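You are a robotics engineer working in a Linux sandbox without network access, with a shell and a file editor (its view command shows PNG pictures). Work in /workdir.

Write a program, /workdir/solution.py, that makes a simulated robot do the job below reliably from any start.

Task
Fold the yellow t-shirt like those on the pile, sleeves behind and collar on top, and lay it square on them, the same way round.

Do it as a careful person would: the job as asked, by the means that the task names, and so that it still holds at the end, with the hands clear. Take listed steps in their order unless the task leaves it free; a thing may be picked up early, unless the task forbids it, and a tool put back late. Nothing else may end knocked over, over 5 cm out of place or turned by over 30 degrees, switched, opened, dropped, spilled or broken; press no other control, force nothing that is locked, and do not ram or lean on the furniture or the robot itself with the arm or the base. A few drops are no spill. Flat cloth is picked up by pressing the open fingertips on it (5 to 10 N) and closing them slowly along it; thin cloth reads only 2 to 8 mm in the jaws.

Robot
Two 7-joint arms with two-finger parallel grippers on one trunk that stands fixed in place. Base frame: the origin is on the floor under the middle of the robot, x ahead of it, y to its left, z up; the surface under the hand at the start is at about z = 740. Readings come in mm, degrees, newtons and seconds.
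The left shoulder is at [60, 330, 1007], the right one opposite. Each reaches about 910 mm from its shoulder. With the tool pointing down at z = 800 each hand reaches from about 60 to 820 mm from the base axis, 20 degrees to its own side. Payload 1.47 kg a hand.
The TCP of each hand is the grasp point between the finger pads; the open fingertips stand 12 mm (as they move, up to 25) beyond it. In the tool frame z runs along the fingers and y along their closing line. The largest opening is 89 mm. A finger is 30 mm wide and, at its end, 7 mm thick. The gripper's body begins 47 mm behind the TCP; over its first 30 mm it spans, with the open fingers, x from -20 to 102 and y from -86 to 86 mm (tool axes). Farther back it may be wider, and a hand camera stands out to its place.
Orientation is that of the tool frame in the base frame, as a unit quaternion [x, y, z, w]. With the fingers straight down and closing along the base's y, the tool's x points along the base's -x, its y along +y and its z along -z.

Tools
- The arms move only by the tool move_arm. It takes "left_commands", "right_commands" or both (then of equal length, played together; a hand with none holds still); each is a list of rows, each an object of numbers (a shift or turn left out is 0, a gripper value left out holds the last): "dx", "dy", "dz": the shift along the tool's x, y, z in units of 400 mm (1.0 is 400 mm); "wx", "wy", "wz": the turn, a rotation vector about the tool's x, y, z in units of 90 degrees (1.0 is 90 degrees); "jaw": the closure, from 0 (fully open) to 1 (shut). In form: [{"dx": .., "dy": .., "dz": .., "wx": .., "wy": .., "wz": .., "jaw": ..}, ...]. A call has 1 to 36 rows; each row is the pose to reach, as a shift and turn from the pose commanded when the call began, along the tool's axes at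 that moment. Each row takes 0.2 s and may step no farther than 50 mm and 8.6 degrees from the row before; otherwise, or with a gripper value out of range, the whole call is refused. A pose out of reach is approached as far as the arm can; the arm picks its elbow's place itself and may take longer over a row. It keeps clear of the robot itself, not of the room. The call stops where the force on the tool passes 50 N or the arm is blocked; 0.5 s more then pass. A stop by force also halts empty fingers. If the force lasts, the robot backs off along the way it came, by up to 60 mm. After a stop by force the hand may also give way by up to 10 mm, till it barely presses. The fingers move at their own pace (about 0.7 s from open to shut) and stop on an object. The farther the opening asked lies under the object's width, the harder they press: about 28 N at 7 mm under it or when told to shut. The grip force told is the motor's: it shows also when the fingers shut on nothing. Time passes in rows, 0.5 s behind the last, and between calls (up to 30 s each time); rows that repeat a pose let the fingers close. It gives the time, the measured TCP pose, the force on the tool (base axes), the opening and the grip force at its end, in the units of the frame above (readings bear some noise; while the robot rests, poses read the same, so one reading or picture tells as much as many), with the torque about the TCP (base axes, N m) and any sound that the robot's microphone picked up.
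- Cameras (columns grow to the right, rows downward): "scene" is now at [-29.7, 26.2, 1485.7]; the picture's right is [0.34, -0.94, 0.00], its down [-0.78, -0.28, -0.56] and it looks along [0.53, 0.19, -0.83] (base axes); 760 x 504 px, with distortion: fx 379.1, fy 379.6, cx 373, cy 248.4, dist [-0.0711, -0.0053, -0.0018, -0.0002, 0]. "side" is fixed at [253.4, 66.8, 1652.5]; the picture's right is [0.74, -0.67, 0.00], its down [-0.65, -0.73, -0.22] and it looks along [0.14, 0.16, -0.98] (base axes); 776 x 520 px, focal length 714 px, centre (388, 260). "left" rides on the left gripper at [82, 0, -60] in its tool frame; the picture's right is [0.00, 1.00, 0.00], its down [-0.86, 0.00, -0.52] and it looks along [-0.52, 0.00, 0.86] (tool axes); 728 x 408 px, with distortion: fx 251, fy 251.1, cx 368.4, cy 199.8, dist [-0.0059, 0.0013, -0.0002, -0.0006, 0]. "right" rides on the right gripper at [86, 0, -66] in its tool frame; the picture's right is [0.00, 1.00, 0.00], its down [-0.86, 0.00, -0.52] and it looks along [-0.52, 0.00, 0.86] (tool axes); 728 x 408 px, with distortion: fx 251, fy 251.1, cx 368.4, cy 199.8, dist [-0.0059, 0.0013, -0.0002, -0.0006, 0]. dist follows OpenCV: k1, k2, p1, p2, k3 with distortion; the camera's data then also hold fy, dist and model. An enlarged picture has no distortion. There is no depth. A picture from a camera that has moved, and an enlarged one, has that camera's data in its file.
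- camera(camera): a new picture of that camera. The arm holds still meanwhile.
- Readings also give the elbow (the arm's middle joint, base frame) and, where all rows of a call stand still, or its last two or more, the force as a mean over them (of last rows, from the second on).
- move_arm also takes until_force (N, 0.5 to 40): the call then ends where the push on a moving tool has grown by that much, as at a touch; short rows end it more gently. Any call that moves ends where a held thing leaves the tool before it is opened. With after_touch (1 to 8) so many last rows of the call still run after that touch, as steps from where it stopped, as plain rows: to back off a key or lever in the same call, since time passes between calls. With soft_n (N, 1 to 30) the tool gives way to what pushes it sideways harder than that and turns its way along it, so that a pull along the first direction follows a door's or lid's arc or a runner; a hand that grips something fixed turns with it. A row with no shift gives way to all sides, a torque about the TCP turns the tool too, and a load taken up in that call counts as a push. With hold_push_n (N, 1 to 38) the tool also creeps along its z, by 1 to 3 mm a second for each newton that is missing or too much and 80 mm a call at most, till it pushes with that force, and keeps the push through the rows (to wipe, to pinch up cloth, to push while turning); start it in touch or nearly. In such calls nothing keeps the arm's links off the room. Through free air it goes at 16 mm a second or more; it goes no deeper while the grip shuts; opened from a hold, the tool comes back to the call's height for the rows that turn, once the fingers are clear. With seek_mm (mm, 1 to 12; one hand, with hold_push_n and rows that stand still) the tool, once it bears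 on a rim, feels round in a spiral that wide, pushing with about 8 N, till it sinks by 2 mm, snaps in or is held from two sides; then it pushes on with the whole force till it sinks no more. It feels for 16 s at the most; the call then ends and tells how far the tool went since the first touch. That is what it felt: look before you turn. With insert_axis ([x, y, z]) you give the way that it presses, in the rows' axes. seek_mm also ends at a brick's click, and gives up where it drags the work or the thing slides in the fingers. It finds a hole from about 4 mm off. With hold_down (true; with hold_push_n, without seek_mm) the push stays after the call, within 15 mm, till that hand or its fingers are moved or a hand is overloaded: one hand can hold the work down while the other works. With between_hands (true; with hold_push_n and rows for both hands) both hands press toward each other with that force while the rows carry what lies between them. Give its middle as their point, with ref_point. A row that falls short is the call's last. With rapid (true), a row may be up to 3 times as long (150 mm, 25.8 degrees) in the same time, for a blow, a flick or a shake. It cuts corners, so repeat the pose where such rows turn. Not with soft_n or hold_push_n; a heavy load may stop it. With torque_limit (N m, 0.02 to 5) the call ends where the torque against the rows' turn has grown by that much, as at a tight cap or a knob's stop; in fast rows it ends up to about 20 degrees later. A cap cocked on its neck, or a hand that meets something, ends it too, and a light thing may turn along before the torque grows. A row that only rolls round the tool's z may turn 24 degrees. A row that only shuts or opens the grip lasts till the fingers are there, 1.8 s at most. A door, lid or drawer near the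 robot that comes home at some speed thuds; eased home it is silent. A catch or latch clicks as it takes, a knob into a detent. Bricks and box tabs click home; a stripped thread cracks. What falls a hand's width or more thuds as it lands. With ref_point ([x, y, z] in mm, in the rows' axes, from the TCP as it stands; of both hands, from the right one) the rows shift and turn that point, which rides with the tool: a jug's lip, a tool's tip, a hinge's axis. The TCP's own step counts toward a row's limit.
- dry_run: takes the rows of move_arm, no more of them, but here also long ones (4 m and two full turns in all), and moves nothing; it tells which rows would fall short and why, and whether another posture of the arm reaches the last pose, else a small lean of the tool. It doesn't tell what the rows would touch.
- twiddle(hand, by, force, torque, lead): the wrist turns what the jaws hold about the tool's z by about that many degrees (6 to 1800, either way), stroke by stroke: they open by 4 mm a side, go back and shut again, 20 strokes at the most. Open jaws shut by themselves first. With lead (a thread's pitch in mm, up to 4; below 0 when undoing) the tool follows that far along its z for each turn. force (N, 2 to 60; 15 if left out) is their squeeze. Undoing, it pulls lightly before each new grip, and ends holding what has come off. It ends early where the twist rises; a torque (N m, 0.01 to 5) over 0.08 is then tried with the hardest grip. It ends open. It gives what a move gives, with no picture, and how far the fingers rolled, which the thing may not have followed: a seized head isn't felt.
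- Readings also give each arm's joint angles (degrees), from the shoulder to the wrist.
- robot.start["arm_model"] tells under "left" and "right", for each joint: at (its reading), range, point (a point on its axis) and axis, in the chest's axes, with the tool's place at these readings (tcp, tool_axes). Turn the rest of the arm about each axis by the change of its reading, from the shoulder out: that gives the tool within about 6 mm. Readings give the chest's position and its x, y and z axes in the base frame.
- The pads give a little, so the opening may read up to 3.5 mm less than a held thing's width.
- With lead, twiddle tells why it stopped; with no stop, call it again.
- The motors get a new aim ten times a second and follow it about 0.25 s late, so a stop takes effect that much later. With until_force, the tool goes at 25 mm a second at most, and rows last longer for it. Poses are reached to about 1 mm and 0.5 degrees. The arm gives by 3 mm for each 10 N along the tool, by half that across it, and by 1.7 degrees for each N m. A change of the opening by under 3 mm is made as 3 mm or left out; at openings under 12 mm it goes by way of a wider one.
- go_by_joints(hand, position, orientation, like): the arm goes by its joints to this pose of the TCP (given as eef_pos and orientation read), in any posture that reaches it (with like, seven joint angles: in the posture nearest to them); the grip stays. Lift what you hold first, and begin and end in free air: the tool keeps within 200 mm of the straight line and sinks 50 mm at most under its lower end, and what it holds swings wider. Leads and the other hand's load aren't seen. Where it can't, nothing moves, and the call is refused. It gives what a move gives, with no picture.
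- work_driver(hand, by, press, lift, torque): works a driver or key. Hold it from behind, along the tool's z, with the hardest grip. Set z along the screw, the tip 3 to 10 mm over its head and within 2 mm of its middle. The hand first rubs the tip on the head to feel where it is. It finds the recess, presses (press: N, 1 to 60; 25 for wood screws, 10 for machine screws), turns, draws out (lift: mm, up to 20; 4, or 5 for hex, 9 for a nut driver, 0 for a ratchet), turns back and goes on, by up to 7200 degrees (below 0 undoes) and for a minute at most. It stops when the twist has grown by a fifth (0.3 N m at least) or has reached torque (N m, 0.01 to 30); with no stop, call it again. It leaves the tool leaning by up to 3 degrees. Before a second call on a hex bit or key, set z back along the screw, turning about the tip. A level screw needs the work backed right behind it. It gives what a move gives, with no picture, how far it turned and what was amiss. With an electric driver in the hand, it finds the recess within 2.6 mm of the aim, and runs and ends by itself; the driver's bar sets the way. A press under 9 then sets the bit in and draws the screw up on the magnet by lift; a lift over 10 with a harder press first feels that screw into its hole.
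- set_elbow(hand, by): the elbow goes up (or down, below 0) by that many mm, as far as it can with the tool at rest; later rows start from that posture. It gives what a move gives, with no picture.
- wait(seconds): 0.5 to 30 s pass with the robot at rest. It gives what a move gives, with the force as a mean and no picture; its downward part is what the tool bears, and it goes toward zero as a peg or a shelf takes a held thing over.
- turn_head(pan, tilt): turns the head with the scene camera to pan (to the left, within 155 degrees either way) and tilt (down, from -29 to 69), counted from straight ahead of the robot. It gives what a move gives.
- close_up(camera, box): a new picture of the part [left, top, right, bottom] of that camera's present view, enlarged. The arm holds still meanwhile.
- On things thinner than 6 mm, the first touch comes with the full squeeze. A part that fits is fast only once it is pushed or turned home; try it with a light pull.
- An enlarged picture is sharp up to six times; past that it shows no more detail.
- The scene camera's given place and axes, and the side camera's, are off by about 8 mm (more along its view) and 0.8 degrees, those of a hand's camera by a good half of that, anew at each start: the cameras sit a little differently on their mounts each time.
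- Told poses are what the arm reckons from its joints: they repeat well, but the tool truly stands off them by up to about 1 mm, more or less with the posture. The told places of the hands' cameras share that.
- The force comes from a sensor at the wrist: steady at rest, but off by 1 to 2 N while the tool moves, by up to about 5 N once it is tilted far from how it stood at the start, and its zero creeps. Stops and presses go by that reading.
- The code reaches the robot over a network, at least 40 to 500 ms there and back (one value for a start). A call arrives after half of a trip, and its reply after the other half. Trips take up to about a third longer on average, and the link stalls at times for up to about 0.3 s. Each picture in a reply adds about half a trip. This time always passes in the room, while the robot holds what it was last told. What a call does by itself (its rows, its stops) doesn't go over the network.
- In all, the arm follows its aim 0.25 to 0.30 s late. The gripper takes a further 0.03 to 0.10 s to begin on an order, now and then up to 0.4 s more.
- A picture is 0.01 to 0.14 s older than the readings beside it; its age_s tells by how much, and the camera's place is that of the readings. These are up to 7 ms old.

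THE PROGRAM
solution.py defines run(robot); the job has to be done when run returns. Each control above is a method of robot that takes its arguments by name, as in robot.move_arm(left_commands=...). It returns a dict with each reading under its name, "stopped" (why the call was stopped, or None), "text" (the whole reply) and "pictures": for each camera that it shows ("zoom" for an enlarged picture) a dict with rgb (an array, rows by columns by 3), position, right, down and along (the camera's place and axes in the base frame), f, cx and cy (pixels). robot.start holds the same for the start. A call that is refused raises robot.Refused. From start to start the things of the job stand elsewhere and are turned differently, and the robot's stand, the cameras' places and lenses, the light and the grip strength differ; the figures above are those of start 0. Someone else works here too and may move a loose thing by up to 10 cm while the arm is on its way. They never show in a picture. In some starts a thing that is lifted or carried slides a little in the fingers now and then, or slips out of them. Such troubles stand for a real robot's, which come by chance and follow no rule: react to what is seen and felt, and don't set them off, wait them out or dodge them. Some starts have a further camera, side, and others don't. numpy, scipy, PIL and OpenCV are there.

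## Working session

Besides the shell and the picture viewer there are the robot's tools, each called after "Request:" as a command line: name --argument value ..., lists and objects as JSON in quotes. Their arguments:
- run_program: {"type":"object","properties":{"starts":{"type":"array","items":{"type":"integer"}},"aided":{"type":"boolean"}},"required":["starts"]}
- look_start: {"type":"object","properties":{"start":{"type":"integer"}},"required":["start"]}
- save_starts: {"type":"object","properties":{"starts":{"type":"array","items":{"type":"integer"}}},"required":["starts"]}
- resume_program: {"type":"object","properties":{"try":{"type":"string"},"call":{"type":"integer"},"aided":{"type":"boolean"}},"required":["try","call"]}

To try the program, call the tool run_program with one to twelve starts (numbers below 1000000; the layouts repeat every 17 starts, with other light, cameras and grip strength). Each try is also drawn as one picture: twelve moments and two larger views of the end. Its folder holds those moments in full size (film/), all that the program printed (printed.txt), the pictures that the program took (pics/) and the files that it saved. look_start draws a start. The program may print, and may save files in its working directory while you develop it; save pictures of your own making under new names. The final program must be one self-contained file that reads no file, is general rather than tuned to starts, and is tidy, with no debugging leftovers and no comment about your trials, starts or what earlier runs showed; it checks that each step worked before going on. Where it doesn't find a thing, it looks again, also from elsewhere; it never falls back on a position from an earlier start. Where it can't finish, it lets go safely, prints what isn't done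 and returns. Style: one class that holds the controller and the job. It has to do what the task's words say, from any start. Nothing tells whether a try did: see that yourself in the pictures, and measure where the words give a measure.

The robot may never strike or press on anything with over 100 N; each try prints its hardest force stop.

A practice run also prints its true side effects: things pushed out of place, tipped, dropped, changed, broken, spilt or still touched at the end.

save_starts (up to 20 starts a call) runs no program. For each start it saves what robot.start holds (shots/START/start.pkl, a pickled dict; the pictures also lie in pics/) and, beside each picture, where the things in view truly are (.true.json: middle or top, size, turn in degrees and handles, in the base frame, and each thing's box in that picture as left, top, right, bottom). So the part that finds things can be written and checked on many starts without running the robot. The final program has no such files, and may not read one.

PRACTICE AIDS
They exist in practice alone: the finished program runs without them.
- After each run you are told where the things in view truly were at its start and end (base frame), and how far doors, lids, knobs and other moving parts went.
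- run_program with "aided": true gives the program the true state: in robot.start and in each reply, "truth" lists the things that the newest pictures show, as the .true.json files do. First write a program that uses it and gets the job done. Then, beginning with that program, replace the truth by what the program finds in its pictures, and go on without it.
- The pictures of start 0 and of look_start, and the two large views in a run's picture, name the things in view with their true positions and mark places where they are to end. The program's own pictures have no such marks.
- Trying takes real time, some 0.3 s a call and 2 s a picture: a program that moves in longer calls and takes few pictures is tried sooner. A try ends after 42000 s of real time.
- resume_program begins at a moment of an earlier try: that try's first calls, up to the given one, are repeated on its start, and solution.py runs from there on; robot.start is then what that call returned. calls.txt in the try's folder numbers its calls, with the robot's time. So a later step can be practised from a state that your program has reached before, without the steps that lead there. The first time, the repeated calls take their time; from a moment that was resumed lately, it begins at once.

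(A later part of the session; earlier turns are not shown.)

View /workdir/dev/view/m.png

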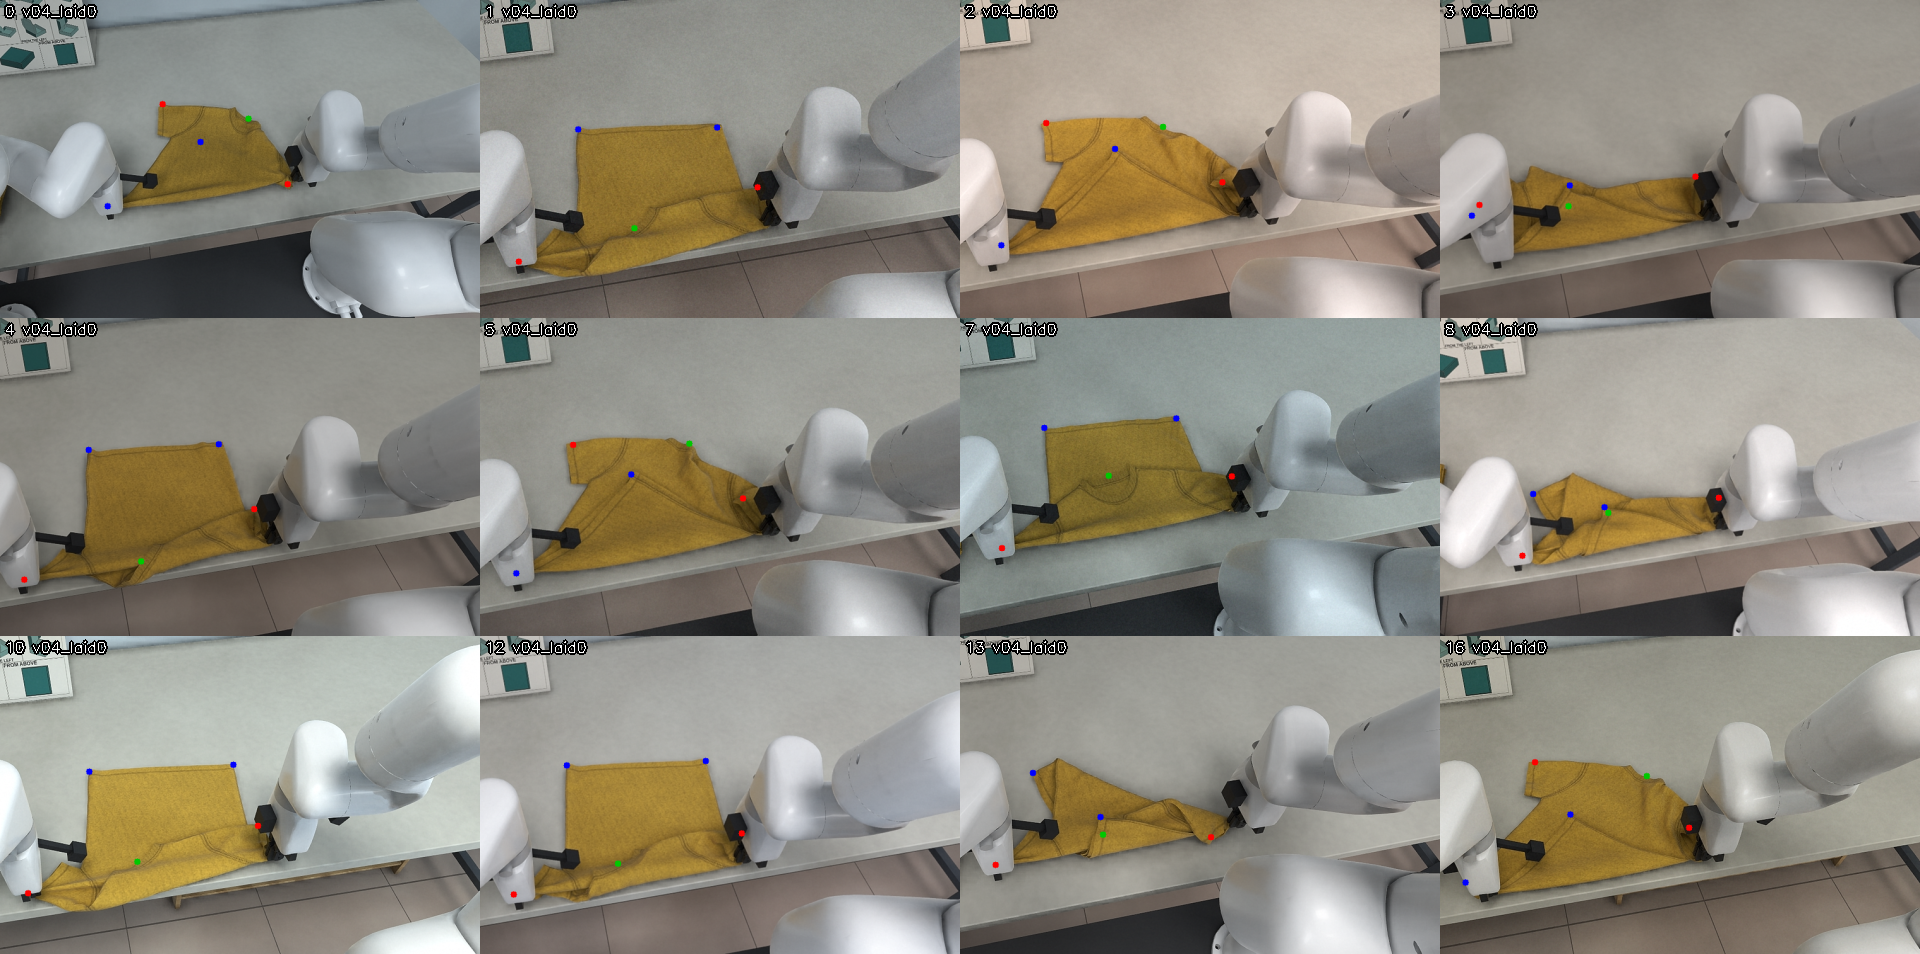

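```bash
cd /workdir; ls runs; ls runs/007_start1; cat solution.py; cat dev/lib.py dev/lib2.py
```

```text
002_start3
003_start3
004_start2
004_start3
004_start5
004_start9
005_start0
005_start1
005_start10
005_start12
005_start13
005_start14
005_start16
005_start3
005_start4
005_start5
005_start7
005_start8
006_start0
006_start1
006_start10
006_start12
006_start13
006_start16
006_start2
006_start3
006_start4
006_start5
006_start7
006_start8
007_start0
007_start1
007_start10
007_start12
007_start13
007_start16
007_start2
007_start3
007_start4
007_start5
007_start7
007_start8
calls.txt
film
film.png
log.txt
pics
printed.txt
solution.py
v01_heap.pkl
v02_rope.pkl
v03_hang0.pkl
v04_laid0.pkl
v05_flat0.pkl
v06_hang_r0.pkl
v07_flat1.pkl
v08_hang_r1.pkl
v09_flat2.pkl
v10_side_left.pkl
v11_side_right.pkl
v12_strip.pkl
v13_half.pkl
v14_packet.pkl
v15_placed.pkl
import sys; sys.path.insert(0, '/workdir/dev')
from lib2 import *
from lib import print
PARK={'left':([330,480,1020],20),'right':([330,-620,1020],-20)}
OTHER={'left':'right','right':'left'}
VAR={1:0,2:1,3:2,4:3,5:4,7:5,8:0,10:1,12:2,13:3,16:4,0:5}
def run(robot):
    b = Bot2(robot); b.pile=np.array([x for x in b.truth if 'folded' in x['name']][0]['centre']); b.front=b.pile[0]-192
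    try: var=VAR[int(os.getcwd().split('start')[-1])]
    except Exception: var=int(os.environ.get('VAR',0))
    print('var',var)
    b.setup()
    b.go({h:(*PARK[h],0.7) for h in H},step=130)
    xw=max(450,b.front+170); yl=min(b.pile[1]-140,140); yc=yl-250; xn=max(b.front+25,290)
    def key():
        t=b.shirt(); return np.array(t['own_corners']+[t['neck']])[:,:2]
    def both(x,z,W,az): return {'left':([x,yc+W/2,z],az['left']),'right':([x,yc-W/2,z],az['right'])}
    def spread(depth,az,most=70,name='hang'):
        W=np.linalg.norm(b.tip('left')-b.tip('right')); xs=min(xn+depth+70,b.front+520,850)
        b.go({h:(b.tip(h)+[0,0,60],None,None,'keep') for h in H}|{'step':60},dict(both(xs,TABLE+depth+25,W-10,az),step=100),note='lift')
        W=b.stretch(most)-4
        b.look([[xs,y,z] for y in (yc-300,yc+300) for z in (TABLE,TABLE+depth+50)],name)
        b.go(both(xs-0.42*(xs-xn),TABLE+0.66*depth,W,az),both(xn+15,TABLE+35,W,az),both(xn,TABLE+12,W,az),note='lay')
    pts=b.cloth('heap',(b.front,b.front+600,-350,b.pile[1]-100))
    cen=pts.mean(0); d=unit(pts[np.argmax(np.linalg.norm(pts-cen,axis=1))]-cen)
    g,v,e=b.tip_grasp(pts,d,12)
    for it in range(3):
        ok=b.pinch({'right':(g,azim(v)+90)},20,hover=25,tol=90,via=120)
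        b.go({'right':(np.r_[g,TABLE+100],None,None,'keep'),'step':50},{'right':([xw,yl-30,TABLE+540],b.az('right')),'step':110},{'rows':1},
             {'right':([xw,yl-380,TABLE+270],-45),'step':65},{'right':([xw,yl-680,TABLE+25],-90),'step':65},note='rope')
        pts=b.cloth('rope'); hand=b.tip('right')[:2]
        g,v,e=b.tip_grasp(pts,unit(pts[np.argmax(np.linalg.norm(pts-hand,axis=1))]-hand)); L=np.linalg.norm(g-hand); print('rope',L,g,v)
        if b.st['right_finger_gap']>0.6: break
    for it in range(2):
        if b.pinch({'left':(g,azim(v)+90)},hover=20,prefer=-90,tol=60): break
    depth=350; AZ={'left':-90,'right':-90}
    for it in range(3):
        spread(depth,AZ,name=f'hang{it}'); pts=b.cloth(f'laid{it}'); K=key()
        near={h:int(np.argmin(np.linalg.norm(K[:4]-b.tip(h)[:2],axis=1))) for h in H}; print('holding',near,[np.linalg.norm(K[near[h]]-b.tip(h)[:2]).round() for h in H])
        if set(near.values()) in ({0,1},{2,3}) or it==2: break
        g,v,e=b.tip_grasp(pts,np.array([1.,0])); free=min(H,key=lambda h:np.linalg.norm(b.tip(h)[:2]-g))
        b.release([free]); b.pinch({free:(g,azim(v)+90)},tol=90,prefer=-90,hover=20); depth=390
    b.release(H,{h:PARK[h] for h in H}); pts=b.cloth('flat0')
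    def edge(pts,K,t,off):
        """top edge of the shoulder, off mm from the middle line"""
        ax=unit(K[4]-K[:2].mean(0)); n=np.array([-ax[1],ax[0]]); q=pts[abs((pts-K[4])@n-off)<6]
        return q[np.argmax(q@ax)]-ax*t,ax
    for rnd in range(2):
        K=key(); hem_far=K[:2,0].mean()>K[4,0]
        if hem_far:
            c=sorted(K[:2],key=lambda p:-p[1]); u=unit(c[0]-c[1]); ax=unit(K[4]-K[:2].mean(0)); G=[c[0]-14*u+12*ax,c[1]+14*u+12*ax]
            cl=[[azim(ax)]*2,[azim(u)]*2,[azim(ax)-45,azim(ax)+45]][var%3]
        else:
            G=sorted([edge(pts,K,12,o)[0] for o in(-115,115)],key=lambda p:-p[1]); ax=edge(pts,K,0,0)[1]
            cl=[azim(ax)+(0 if var%2==0 else 90)]*2
        b.pinch({h:(g,c) for h,g,c in zip(H,G,cl)},tol=90,prefer={'left':20,'right':-20})
        spread(400,{h:b.az(h) for h in H},40,f'hang_r{rnd}'); b.release(H,{h:PARK[h] for h in H}); pts=b.cloth(f'flat{rnd+1}')
    K=key(); ax=unit(K[4]-K[:2].mean(0)); n=np.array([-ax[1],ax[0]]); n*=np.sign(n[1]); o=K[4]
    def fold(spec,a,m,lift=0.8,endz=14,over=0):
        """mirror the held points over the line through a with normal m"""
        legs=[]; P={h:b.tip(h)[:2] for h in spec}; D={h:(P[h]-a)@m for h in spec}; N=max(5,int(np.ceil(max(abs(d) for d in D.values())*3.0/40)))
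        for k in range(1,N+1):
            th=np.pi*k/N
            legs.append({h:(np.r_[P[h]-m*D[h]*(1-np.cos(th))*(1+over/2/abs(D[h])),TABLE+3+lift*abs(D[h])*np.sin(th)+(endz-3)*k/N],b.az(h),None,'keep' if wrist(h,np.r_[P[h]-2*m*D[h],TABLE],b.rot(h))[0]<630 else None) for h in spec})
        b.go(*legs,note='fold')
    for sg,h in((1,'left'),(-1,'right')):
        m=n*sg; a=o+m*88
        hem=K[np.argmax(K[:2]@m)]-10*m+14*ax; S=K[2+np.argmax(K[2:4]@m)]; slv=S-14*m-25*ax
        if var<3:
            far,nr=(hem,slv) if hem[0]>slv[0] else (slv,hem)
            sp={'left':(far,azim(m)),'right':(nr,azim(m))} if sg>0 else {'right':(far,azim(m)),'left':(nr,azim(m))}
            b.pinch(sp,prefer=0); fold(sp,a,m,over=-10); b.release(H,{k:PARK[k] for k in H}); b.cloth('side_'+h)
        else:
            for g,nm in((slv,'sleeve'),(hem,'hem')):
                b.pinch({h:(g,azim(m))},prefer=0); fold([h],a,m,over=-10); b.release([h],{h:PARK[h]}); b.cloth(f'side_{h}_{nm}')
    pts=b.cloth('strip'); t=(pts-o)@ax; w=(pts-o)@n; t0=np.percentile(t,0.5); t1=t.max(); e=w[t<t0+60]; w0,w1=np.percentile(e,[1,99])
    print('strip',t0,t1,w0,w1)
    sp={'left':(o+ax*(t0+14)+n*(w1-18),azim(ax)+(0 if var%2 else 90)),'right':(o+ax*(t0+14)+n*(w0+18),azim(ax)+(0 if var%2 else 90))}
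    b.pinch(sp,prefer={'left':45,'right':-45},hover=22,tol=90); fold(sp,o+ax*(t1-215),ax,endz=25,over=-15); b.release(H,{k:PARK[k] for k in H}); pts=b.cloth('half')
    t=(pts-o)@ax; w=(pts-o)@n; t1=t.max(); w0,w1=np.percentile(w[t>t1-90],[1,99]); P=b.pile[:2]
    two=wrist('right',[P[0]+80,P[1]-80,800],tool(30,35,30))[0]<630 and var%3!=2
    if two:
        sp={'left':(o+ax*(t1-50)+n*(w1-12),azim(n)),'right':(o+ax*(t1-50)+n*(w0+12),azim(n))}; off={'left':(w1-w0)/2-12,'right':12-(w1-w0)/2}; back=50
    else:
        sp={'left':(o+ax*(t1-50)+n*(w0+w1)/2,azim(ax))}; off={'left':0}; back=50
    b.pinch(sp,opening=45,prefer=0,hover=35,press=3,force=6,tol=90)
    def at(x,z,y=P[1]): return {h:([x,y+off[h],z],b.az(h)) for h in sp}
    y0=np.mean([b.tip(h)[1]-off[h] for h in sp]); x0=b.tip('left')[0]
    b.go(at(x0+60,TABLE+130,y0),at(x0+140,TABLE+250,y0),note='lift packet'); b.look([[x0+140,y,z] for y in (y0-200,y0+200) for z in (TABLE,TABLE+300)],'packet')
    b.go(at(P[0]-125,TABLE+270),at(P[0]-115,782+175),at(P[0]-20,782+125),at(P[0]+103-back,782+25),note='place')
    b.release(list(sp),{k:PARK[k] for k in H}); b.look([[x,y,780] for x in(P[0]-200,P[0]+200) for y in (P[1]-200,P[1]+200)],'placed')
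    print('clock', time.time())
import time, os, pickle, json
import numpy as np, cv2
from scipy.spatial.transform import Rotation as Rot
from kin import Arm
np.set_printoptions(precision=1, suppress=True, linewidth=200)
H = ('left', 'right')
from vis import *
_log = None
def print(*a, **k):
    global _log
    if _log is None: _log = open('log.txt', 'a')
    _log.write(' '.join(str(x) for x in a) + '\n'); _log.flush()
def tool(az, lean=0.0, lean_az=0.0):
    """camera side at azimuth az; fingers lean by `lean` deg from straight down toward azimuth lean_az"""
    a = np.radians(az)
    R = Rot.from_matrix(np.array([[np.cos(a), np.sin(a), 0], [np.sin(a), -np.cos(a), 0], [0, 0, -1]]).T)
    b = np.radians(lean_az)
    return Rot.from_rotvec(np.radians(lean) * np.array([np.sin(b), -np.cos(b), 0])) * R
class Bot:
    def __init__(s, robot):
        s.r = robot; s.st = {k: v for k, v in robot.start.items()}
        s.jaw = {h: 0.0 if s.st.get(h + '_finger_gap', 89) > 85 else (1.0 if s.st[h + '_gripper_force'] > 3 else 1 - s.st[h + '_finger_gap'] / 89) for h in H}
        m = robot.start.get('arm_model') or pickle.load(open('/workdir/shots/3/start.pkl', 'rb'))['arm_model']
        s.arm = {h: Arm(m[h], np.array([0, 0, 1007.])) for h in H}
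        s.t0 = time.time(); s.n = 0; s.truth = robot.start.get('truth'); s.log = []
        print('clock', time.time())
    def call(s, name, note='', **kw):
        t0 = time.time()
        r = getattr(s.r, name)(**kw); s.n += 1
        for k, v in r.items():
            if k != 'pictures' and v is not None: s.st[k] = v
        if r.get('truth'): s.truth = r['truth']
        extra = [l for l in r['text'].split('\n') if not any(l.startswith(p) for p in ('t:', 'left_', 'right_', 'chest', 'head', 'left joints', 'right joints', 'taken'))]
        print(f'#{s.n} {name} {note} wall {time.time()-t0:.0f}/{time.time()-s.t0:.0f} t={r.get("t")} stop={str(r.get("stopped"))[:70]}', [e for e in extra if e != r.get('stopped')] if name != 'close_up' else '', flush=True)
        if name in ('move_arm', 'go_by_joints', 'set_elbow', 'wait'):
            for h in H:
                if h + '_commands' in kw or kw.get('hand') == h or name == 'wait':
                    print('     ', h[0], r[h + '_eef_pos'], 'F', r[h + '_force'], 'gap', r[h + '_finger_gap'], r[h + '_gripper_force'], 'q', np.round(r[h + '_joint angles']).astype(int).tolist(), flush=True)
        return r
    def pos(s, h): return np.array(s.st[h + '_eef_pos'], float)
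    def rot(s, h): return Rot.from_quat(s.st[h + '_orientation'])
    def q(s, h): return np.array(s.st[h + '_joint angles'])
    def play(s, poses, note='', **kw):
        """poses: {hand: [(p, R, jaw), ...]} one per row"""
        n = max(len(v) for v in poses.values())
        for k0 in range(0, n, 36):
            cmd = {}
            for h, rows in poses.items():
                rows = rows + [rows[-1]] * (n - len(rows))
                p0, R0 = s.pos(h), s.rot(h); out = []
                for p, R, j in rows[k0:k0 + 36]:
                    d = R0.inv().apply(np.array(p) - p0) / 400; w = (R0.inv() * R).as_rotvec(degrees=True) / 90
                    out.append(dict(dx=d[0], dy=d[1], dz=d[2], wx=w[0], wy=w[1], wz=w[2], jaw=float(np.clip(j, 0, 1)))); s.jaw[h] = j
                cmd[h + '_commands'] = [{k: float(v) for k, v in o.items()} for o in out]
            r = s.call('move_arm', note, **cmd, **kw)
            if r['stopped']: break
        return r
    def move(s, *legs, step=48, note='', **kw):
        """each leg: {hand: (p, R, jaw)} with None = keep, optional 'step', 'rows'"""
        hands = [h for h in H if any(h in l for l in legs)]
        cur = {h: (s.pos(h), s.rot(h), s.jaw[h]) for h in hands}; poses = {h: [] for h in hands}; rapid = False
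        for l in legs:
            st = l.get('step', step); rapid |= st > 49; turn = 8.3 if st <= 49 else min(25, st / 6)
            tg = {}; n = l.get('rows', 1)
            for h in hands:
                t = (tuple(l.get(h, ())) + (None,) * 3)[:3]
                tg[h] = tuple(c if v is None else v for v, c in zip(t, cur[h]))
                n = max(n, np.ceil(np.linalg.norm(np.array(tg[h][0]) - cur[h][0]) / st - 1e-6), np.ceil(np.degrees((cur[h][1].inv() * tg[h][1]).magnitude()) / turn - 1e-6))
            n = int(n)
            for h in hands:
                (p0, R0, j0), (p1, R1, j1) = cur[h], tg[h]; p1 = np.array(p1, float); w = (R0.inv() * R1).as_rotvec()
                poses[h] += [(p0 + (p1 - p0) * k / n, R0 * Rot.from_rotvec(w * k / n), j0 + (j1 - j0) * k / n) for k in range(1, n + 1)]
                cur[h] = (p1, R1, j1)
        if rapid: kw['rapid'] = True
        return s.play(poses, note, **kw)
    def joints(s, h, p, R, j3=0.0):
        sh = s.arm[h].pt[0]; az = np.degrees(np.arctan2(p[1] - sh[1], p[0] - sh[0])); sg = -1 if h == 'left' else 1
        x = R.as_matrix()[:, 0]; a = np.degrees(np.arctan2(x[1], x[0]))
        q, e1, e2 = s.arm[h].ik(np.array(p, float), R.as_matrix(), [sg * az, 0, j3, 100, 0, 80, sg * ((az - a + 180) % 360 - 180)], rest=j3)
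        print('   like', q, round(e1, 1), round(e2, 1))
        return s.call('go_by_joints', hand=h, position=[float(v) for v in p], orientation=[float(v) for v in R.as_quat()], like=[float(v) for v in q])
    def shirt(s):
        t = s.truth['things'] if isinstance(s.truth, dict) else s.truth
        for x in t:
            if x['name'] == 'yellow t-shirt': return x
    def snap(s, cam, box=None, name=None):
        r = s.call('close_up', camera=cam, box=[int(v) for v in box]) if box is not None else s.call('camera', camera=cam)
        p = list(r['pictures'].values())[0]
        if s.truth:
            t = s.shirt()
            if t: print('      truth', np.array(t['own_corners']).astype(int).tolist(), t['neck'], t['lies_open'], 'top', t.get('top_z'))
        if name: pickle.dump((p, s.truth, {k: v for k, v in s.st.items() if k not in ('pictures', 'arm_model', 'truth')}), open(name + '.pkl', 'wb'))
        return p
from lib import *
from lib import print
TABLE=740.0; TIP=24.6
SH={'left':np.array([60,330,1007.]),'right':np.array([60,-330,1007.])}
def unit(v): v=np.asarray(v,float); return v/np.linalg.norm(v)
def azim(v): return np.degrees(np.arctan2(v[1],v[0]))
def dirv(a): return np.array([np.cos(np.radians(a)),np.sin(np.radians(a))])
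def wrap(a): return (a+180)%360-180
def tcp(tip,R): return np.asarray(tip,float)-R.apply([0,0,TIP])
def wrist(h,tip,R):
    """stretch of the arm (mm, shoulder to wrist) and the roll of the last joint"""
    z=R.apply([0,0,1]); d=tcp(tip,R)-247*z-SH[h]; al=d@z; u=d-al*z
    return np.hypot(al,np.linalg.norm(u)-76), np.degrees(np.arctan2(u@R.apply([0,1,0]),u@R.apply([1,0,0])))
def free_pose(h,tip,az,lim=600):
    phi=azim(np.asarray(tip)-SH[h]); best=None
    for L in range(0,91,3):
        R=tool(az,L,phi); w=wrist(h,tip,R)[0]
        if w<=lim: return R
        if best is None or w<best[0]: best=(w,R)
    return best[1]
def grasp_pose(h,xy,closing,tol=45,prefer=None):
    best=None; tip=np.r_[xy[:2],TABLE]
    for flip in (90,-90):
        for dev in range(-tol,tol+1,5):
            az=wrap(closing+flip+dev)
            for L in range(0,46,5):
                R=tool(az,L,az); w,roll=wrist(h,tip,R)
                c=abs(dev)+0.8*L+max(0,w-615)*2+max(0,abs(roll)-110)*2+(0.15*abs(wrap(az-prefer)) if prefer is not None else 0)
                if w<640 and abs(roll)<150 and (best is None or c<best[0]): best=(c,az,L)
    return best[1:] if best else None
class Bot2(Bot):
    def tip(s,h): return s.pos(h)+s.rot(h).apply([0,0,TIP])
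    def az(s,h):
        R=s.rot(h); z=R.apply([0,0,1]); up=Rot.align_vectors([[0,0,-1]],[z])[0]
        phi=azim(s.pos(h)-SH[h]); return phi+wrap(azim((up*R).apply([1,0,0]))-phi)
    def go(s,*legs,step=48,note='',**kw):
        """legs: {hand:(tip,az,jaw,lean)}; None keeps; lean None = least radial lean that reaches"""
        hands=[h for h in H if any(h in l for l in legs)]
        cur={h:[s.tip(h),s.az(h),s.jaw[h],s.rot(h)] for h in hands}; poses={h:[] for h in hands}; rapid=False
        for l in legs:
            st=l.get('step',step); rapid|=st>49; turn=8.0 if st<=49 else 24; lim=49.5 if st<=49 else 149
            tg={}; n=l.get('rows',1)
            for h in hands:
                p0,a0,j0,R0=cur[h]; t=(tuple(l.get(h,()))+(None,)*4)[:4]
                p1=p0 if t[0] is None else np.array(t[0],float); a1=a0 if t[1] is None else t[1]; j1=j0 if t[2] is None else t[2]
                phi=azim(p1-SH[h]); a1=phi+wrap(a1-phi)
                if t[3]=='keep' or (t[0] is None and t[1] is None): R1=R0; a1=a0
                else: R1=free_pose(h,p1,a1) if t[3] is None else tool(a1,t[3],a1)
                tg[h]=[p1,a1,j1,R1]; n=max(n,np.ceil(np.linalg.norm(p1-p0)/st-1e-6))
            n=int(n)
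            while True:
                rows={}; ok=True
                for h in hands:
                    (p0,a0,j0,R0),(p1,a1,j1,R1)=cur[h],tg[h]
                    w0=(R0*tool(a0).inv()).as_rotvec(); w1=(R1*tool(a1).inv()).as_rotvec(); rr=[]
                    for k in range(n+1):
                        f=k/n; R=Rot.from_rotvec(w0+(w1-w0)*f)*tool(a0+(a1-a0)*f); rr.append((tcp(p0+(p1-p0)*f,R),R,j0+(j1-j0)*f))
                    ok&=all(np.linalg.norm(a[0]-b[0])<=lim and np.degrees((a[1].inv()*b[1]).magnitude())<=turn for a,b in zip(rr,rr[1:])); rows[h]=rr[1:]
                if ok: break
                n+=1
            for h in hands: poses[h]+=rows[h]; cur[h]=tg[h]
        if rapid: kw['rapid']=True
        return s.play(poses,note,**kw)
    def setup(s):
        s.joints('right',[480,-480,850],tool(0)); s.joints('left',[600,200,950],tool(0))
        s.call('turn_head',pan=-10,tilt=52); s.cal=np.zeros(6); s.sc=s.snap('scene'); obs=[]
        for l,r in (([600,200,920],[520,-500,800]),([520,50,950],[680,-400,800]),([500,100,1050],[450,-300,1050])):
            s.move({'left':(l,None,1),'right':(r,None,1)},{'rows':1},step=120)
            for h in H:
                u=project(s.sc,s.tip(h)); p=s.snap('scene',box=[u[0]-63,u[1]-42,u[0]+63,u[1]+42])
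                u,q=find_tip(p,s.pos(h),s.rot(h))
                if q>0.6: obs.append((p,s.tip(h),u))
        s.cal,r=calibrate(obs); print('cal',s.cal,np.hypot(*r.T)); s.sc=corrected(s.sc,s.cal); s.k=0
    def look(s,pts=None,name=''):
        box=None
        if pts is not None:
            u=project(s.sc,pts); lo,hi=np.nanmin(u,0),np.nanmax(u,0); box=[max(0,lo[0]),max(0,lo[1]),min(760,hi[0]),min(504,hi[1])]
        p=corrected(s.snap('scene',box=box),s.cal); s.k+=1
        pickle.dump((p,s.truth,{k:v for k,v in s.st.items() if k not in('pictures','arm_model','truth')}),open(f'v{s.k:02d}_{name}.pkl','wb'))
        return p
    def cloth(s,name='',area=None,z=744):
        x0,x1,y0,y1=area or (s.front-30,s.front+620,-750,s.pile[1]-105)
        p=s.look([[x,y,TABLE] for x in(x0,x1) for y in(y0,y1)],name)
        im=top(p,x0,x1,y0,y1,z,1.0); m=cv2.morphologyEx(yellow(im).astype(np.uint8),cv2.MORPH_OPEN,np.ones((3,3)))
        n,l,st,c=cv2.connectedComponentsWithStats(m); m=l==1+np.argmax(st[1:,4])
        I,J=np.nonzero(m); return np.c_[x1-I,y1-J].astype(float)
    def tip_grasp(s,pts,d,inset=14):
        """grasp point just inside the end of the cloth that lies farthest along d"""
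        e=pts[np.argmax(pts@d)]; near=pts[np.linalg.norm(pts-e,axis=1)<45]; v=unit(e-near.mean(0))
        near=near[np.linalg.norm(near-e,axis=1)<28]; e2=near[near@v>(near@v).max()-2*inset].mean(0)
        return e2+v*((near@v).max()-inset-e2@v),v,e
    def pinch(s,spec,opening=26,hover=16,press=2.2,tol=45,prefer=None,force=3.5,via=90):
        """spec: {hand:(xy,closing)}"""
        j=1-opening/89; up={}; dn={}; drop={}
        for h,(xy,closing) in spec.items():
            pf=prefer.get(h) if isinstance(prefer,dict) else prefer
            az,L=grasp_pose(h,xy,closing,tol,pf) or grasp_pose(h,xy,closing,90,pf); drop[h]=13*np.sin(np.radians(L))-0*L
            print('   pinch',h,xy,'az %.0f lean %.0f'%(az,L))
            up[h]=(np.r_[xy,TABLE+via],az,j,L); dn[h]=(np.r_[xy,TABLE+hover+drop[h]],az,j,L)
        s.go(dict(up,step=135),dict(dn,step=80),note='approach')
        n=int(np.ceil((hover+3)/5)); rows={}
        for h in spec:
            R=s.rot(h); p=s.pos(h); r=[(p-[0,0,(hover+3)*k/n],R,j) for k in range(1,n+1)]; p=r[-1][0]-[0,0,press]; e=R.apply([0.25,0,0])
            rows[h]=r+[(p+e*(-1)**k,R,j+(1-j)*f) for k,f in enumerate((0,.33,.66,1,1,1))]
        s.play(rows,'touch+close',until_force=force,after_touch=6)
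        print('   height',{h:round(s.tip(h)[2]-drop[h]-TABLE,1) for h in spec})
        return all(s.st[h+'_finger_gap']>0.6 for h in spec)
    def release(s,hands,then=None,opening=30,up=90):
        j=1-opening/89
        legs=[{h:(s.tip(h)+[0,0,dz],None,j,'keep') for h in hands} for dz in (0.5,1.5,8)]+[dict({h:(s.tip(h)+[0,0,up],None,j,'keep') for h in hands},step=50)]
        if then: legs.append(dict(then,step=140))
        return s.go(*legs,note='release')
    def stretch(s,most=70,force=2.5):
        d=unit(s.tip('left')-s.tip('right')); n=int(most/10); w0=np.linalg.norm(s.tip('left')-s.tip('right'))
        s.play({h:[(s.pos(h)+sg*d*5*k,s.rot(h),1) for k in range(1,n+1)] for h,sg in(('left',1),('right',-1))},'stretch',until_force=force)
        w=np.linalg.norm(s.tip('left')-s.tip('right')); print('   stretched %.0f -> %.0f'%(w0,w)); return w
```

```bash
cd /workdir; cat dev/kin.py dev/vis.py dev/views.py dev/mont.py
```

```text
import numpy as np
from scipy.spatial.transform import Rotation as Rot
class Arm:
    def __init__(s, m, chest):
        s.at=np.array(m['at']); s.pt=np.array(m['point'])+chest; s.ax=np.array(m['axis']); s.ax/=np.linalg.norm(s.ax,axis=1)[:,None]
        s.tcp=np.array(m['tcp'])+chest; s.R=np.array(m['tool_axes']).T; s.rng=np.array(m['range'])
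    def fk(s,q):
        R=np.eye(3); t=np.zeros(3); P=[];A=[]
        for i in range(7):
            P.append(R@s.pt[i]+t); A.append(R@s.ax[i])
            r=Rot.from_rotvec(s.ax[i]*np.radians(q[i]-s.at[i])).as_matrix()
            t=t+R@(s.pt[i]-r@s.pt[i]); R=R@r
        return R@s.tcp+t, R@s.R, np.array(P), np.array(A)
    def ik(s,p,R,q0,rest=None):
        q=np.array(q0,float)
        for it in range(100):
            x,Rx,P,A=s.fk(q)
            e=np.r_[(p-x)/300,Rot.from_matrix(R@Rx.T).as_rotvec()]
            J=np.vstack([np.cross(A,x-P).T/300,A.T])
            Ji=J.T@np.linalg.inv(J@J.T+1e-3*np.eye(6))
            dq=Ji@e
            if rest is not None:
                g=np.zeros(7); g[2]=-np.radians(q[2]-rest)
                dq+=(np.eye(7)-np.linalg.pinv(J)@J)@g*0.5
            q=np.clip(q+np.degrees(dq*min(1,0.3/np.abs(dq).max())),s.rng[:,0],s.rng[:,1])
            if np.abs(dq).max()<1e-4: break
        return q,np.linalg.norm(e[:3])*300,np.degrees(np.linalg.norm(e[3:]))
if __name__=='__main__':
    import pickle
    np.set_printoptions(precision=1,suppress=True)
    s=pickle.load(open('shots/3/start.pkl','rb'))
    for h in ('left','right'):
        a=Arm(s['arm_model'][h],np.array(s['chest position']))
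        x,R,P,A=a.fk(np.zeros(7)); print(h,x,R,P,A,sep='\n')
    a=Arm(s['arm_model']['right'],np.array(s['chest position']))
    print(a.fk([171.8, -28.0, -99.1, 34.4, -39.5, 133.1, -137.9])[0])
    for i in range(17):
        s=pickle.load(open(f'shots/{i}/start.pkl','rb')); print(i,s['left_joint angles'],s['right_joint angles'])
import numpy as np, cv2, json
def load(path):
    p=json.load(open(path[:-4]+'.json')); p={k:(np.array(v) if isinstance(v,list) else v) for k,v in p.items()}
    p['rgb']=cv2.imread(path)[:,:,::-1].copy(); return p
def project(p,P):
    d=np.asarray(P,float)-p['position']; z=d@p['along']; z=np.where(z>1,z,np.nan); x=d@p['right']/z; y=d@p['down']/z
    if p.get('dist') is not None:
        k1,k2,p1,p2,k3=p['dist']; r2=x*x+y*y; g=1+k1*r2+k2*r2*r2+k3*r2**3; g=np.where(r2<3.2,g,np.nan)
        x,y=x*g+2*p1*x*y+p2*(r2+2*x*x), y*g+p1*(r2+2*y*y)+2*p2*x*y
    return np.stack([p['cx']+p['f']*x,p['cy']+p.get('fy',p['f'])*y],-1)
def rays(p,uv):
    uv=np.asarray(uv,float).reshape(-1,2)
    K=np.array([[p['f'],0,p['cx']],[0,p.get('fy',p['f']),p['cy']],[0,0,1]])
    n=cv2.undistortPoints(uv[:,None],K,np.array(p['dist'],float) if p.get('dist') is not None else None)[:,0]
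    return n[:,:1]*p['right']+n[:,1:]*p['down']+p['along']
def onz(p,uv,z):
    d=rays(p,uv); return p['position']+d*((z-p['position'][2])/d[:,2:])
def top(p,x0,x1,y0,y1,z=742,s=1.0):
    """view from above: up = +x, left = +y"""
    X,Y=np.meshgrid(np.arange(x1,x0,-s),np.arange(y1,y0,-s),indexing='ij')
    uv=np.nan_to_num(project(p,np.stack([X,Y,np.full_like(X,z,dtype=float)],-1)),nan=-9).astype(np.float32)
    return cv2.remap(p['rgb'],uv[...,0],uv[...,1],cv2.INTER_LINEAR)
def yellow(rgb):
    h=cv2.cvtColor(cv2.GaussianBlur(rgb,(0,0),0.8),cv2.COLOR_RGB2HSV)
    return (h[...,0]>=16)&(h[...,0]<=32)&(h[...,1]>120)&(h[...,2]>25)
from scipy.spatial.transform import Rotation as Rot
from scipy.optimize import least_squares
def find_tip(p,tcp,R,tip=24.6):
    """pixel at which the middle of the shut fingertips' end shows"""
    box=np.array([[x,y,z] for x in(-15,15) for y in(-7,7) for z in(tip-22,tip)])
    uv=project(p,tcp+R.apply(box)); c=project(p,tcp+R.apply([0,0,tip])); s=p['f']/np.linalg.norm(tcp-p['position'])
    n=int(40*s); t=np.zeros((2*n,2*n),np.uint8); q=uv-c+n
    cv2.fillConvexPoly(t,cv2.convexHull(np.round(q*8).astype(np.int32)),1,shift=3)
    d=cv2.distanceTransform(1-t,cv2.DIST_L2,5); di=cv2.distanceTransform(t,cv2.DIST_L2,5)
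    low=np.arange(2*n)[:,None]>q[:,1].max()-14*s
    inside=(t>0)&low&(di<4*s); ring=(t==0)&(d<4*s)&low
    T=(inside/inside.sum()-ring/ring.sum()).astype(np.float32)
    g=cv2.GaussianBlur(p['rgb'],(0,0),1).max(2).astype(np.float32); ref=np.percentile(g,70)
    dark=np.clip((0.7*ref-g)/(0.35*ref),0,1).astype(np.float32)
    r=cv2.matchTemplate(dark,T,cv2.TM_CCORR)
    Y,X=np.indices(r.shape); r[np.hypot(X+n-c[0],Y+n-c[1])>50*s]=-1
    j,i=np.unravel_index(r.argmax(),r.shape)
    return np.array([i+n,j+n],float),float(r.max())
def corrected(p,c):
    q=dict(p); R=Rot.from_rotvec(np.radians(c[3:])); q['position']=p['position']+c[:3]
    for k in('right','down','along'): q[k]=R.apply(p[k])
    return q
def calibrate(obs):
    def res(c):
        return np.concatenate([(project(corrected(p,c),P)-u)*np.linalg.norm(P-p['position'])/p['f']/0.7 for p,P,u in obs]+[c/[8,8,8,.8,.8,.8]])
    r=least_squares(res,np.zeros(6),loss='soft_l1',f_scale=2.0)
    return r.x,r.fun[:-6].reshape(-1,2)*0.7
import sys,glob,pickle,os; sys.path.insert(0,'/workdir/dev')
from vis import *; from mont import mont
def show(f):
    p,t,st=pickle.load(open(f,'rb')); im=p['rgb'][:,:,::-1].copy()
    sh=[x for x in (t or []) if x['name']=='yellow t-shirt']
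    if sh:
        for P,c,l in zip(sh[0]['own_corners']+[sh[0]['neck']],[(255,0,0),(255,0,0),(0,0,255),(0,0,255),(0,200,0)],'01SSn'):
            u=project(p,P)
            if np.isfinite(u).all(): cv2.circle(im,(int(u[0]),int(u[1])),5,c,-1)
    return im
if __name__=='__main__':
    fs=[f for pat in sys.argv[3:] for f in sorted(glob.glob(pat),key=lambda f:(int(f.split('start')[1].split('/')[0]),f))]
    mont([show(f) for f in fs],'/workdir/dev/view/m.png',int(sys.argv[1]),int(sys.argv[2]),[f.split('/')[1][9:]+' '+os.path.basename(f)[:-4] for f in fs])
import sys, cv2, numpy as np, os
def mont(files, out, cols=3, w=600, labels=None):
    ims=[]
    for i,f in enumerate(files):
        im=cv2.imread(f) if isinstance(f,str) else f
        ims.append(cv2.resize(im,(w,int(im.shape[0]*w/im.shape[1])),interpolation=cv2.INTER_AREA))
    h=max(i.shape[0] for i in ims)
    ims=[np.pad(i,((0,h-i.shape[0]),(0,0),(0,0))) for i in ims]
    for i,(im,f) in enumerate(zip(ims,files)):
        lab=labels[i] if labels else (f.split('/')[1][4:]+' '+os.path.basename(f)[:-4] if isinstance(f,str) and '/' in f else str(i))
        cv2.putText(im,lab,(4,16),0,0.5,(0,0,0),3); cv2.putText(im,lab,(4,16),0,0.5,(255,255,255),1)
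    while len(ims)%cols: ims.append(ims[0]*0)
    cv2.imwrite(out,np.vstack([np.hstack(ims[k:k+cols]) for k in range(0,len(ims),cols)]))
if __name__=='__main__':
    mont(sys.argv[3:],'/workdir/dev/view/m.png',int(sys.argv[1]),int(sys.argv[2]))
```

```bash
cd /workdir; python3 dev/views.py 4 480 'runs/007*/v*_flat0.pkl'; cp dev/view/m.png dev/view/m0.png; python3 dev/views.py 4 480 'runs/007*/v*_flat1.pkl';  cp dev/view/m.png dev/view/m1.png; python3 dev/views.py 4 480 'runs/007*/v*_flat2.pkl';  cp dev/view/m.png dev/view/m2.png
```

```text
(no output)
```

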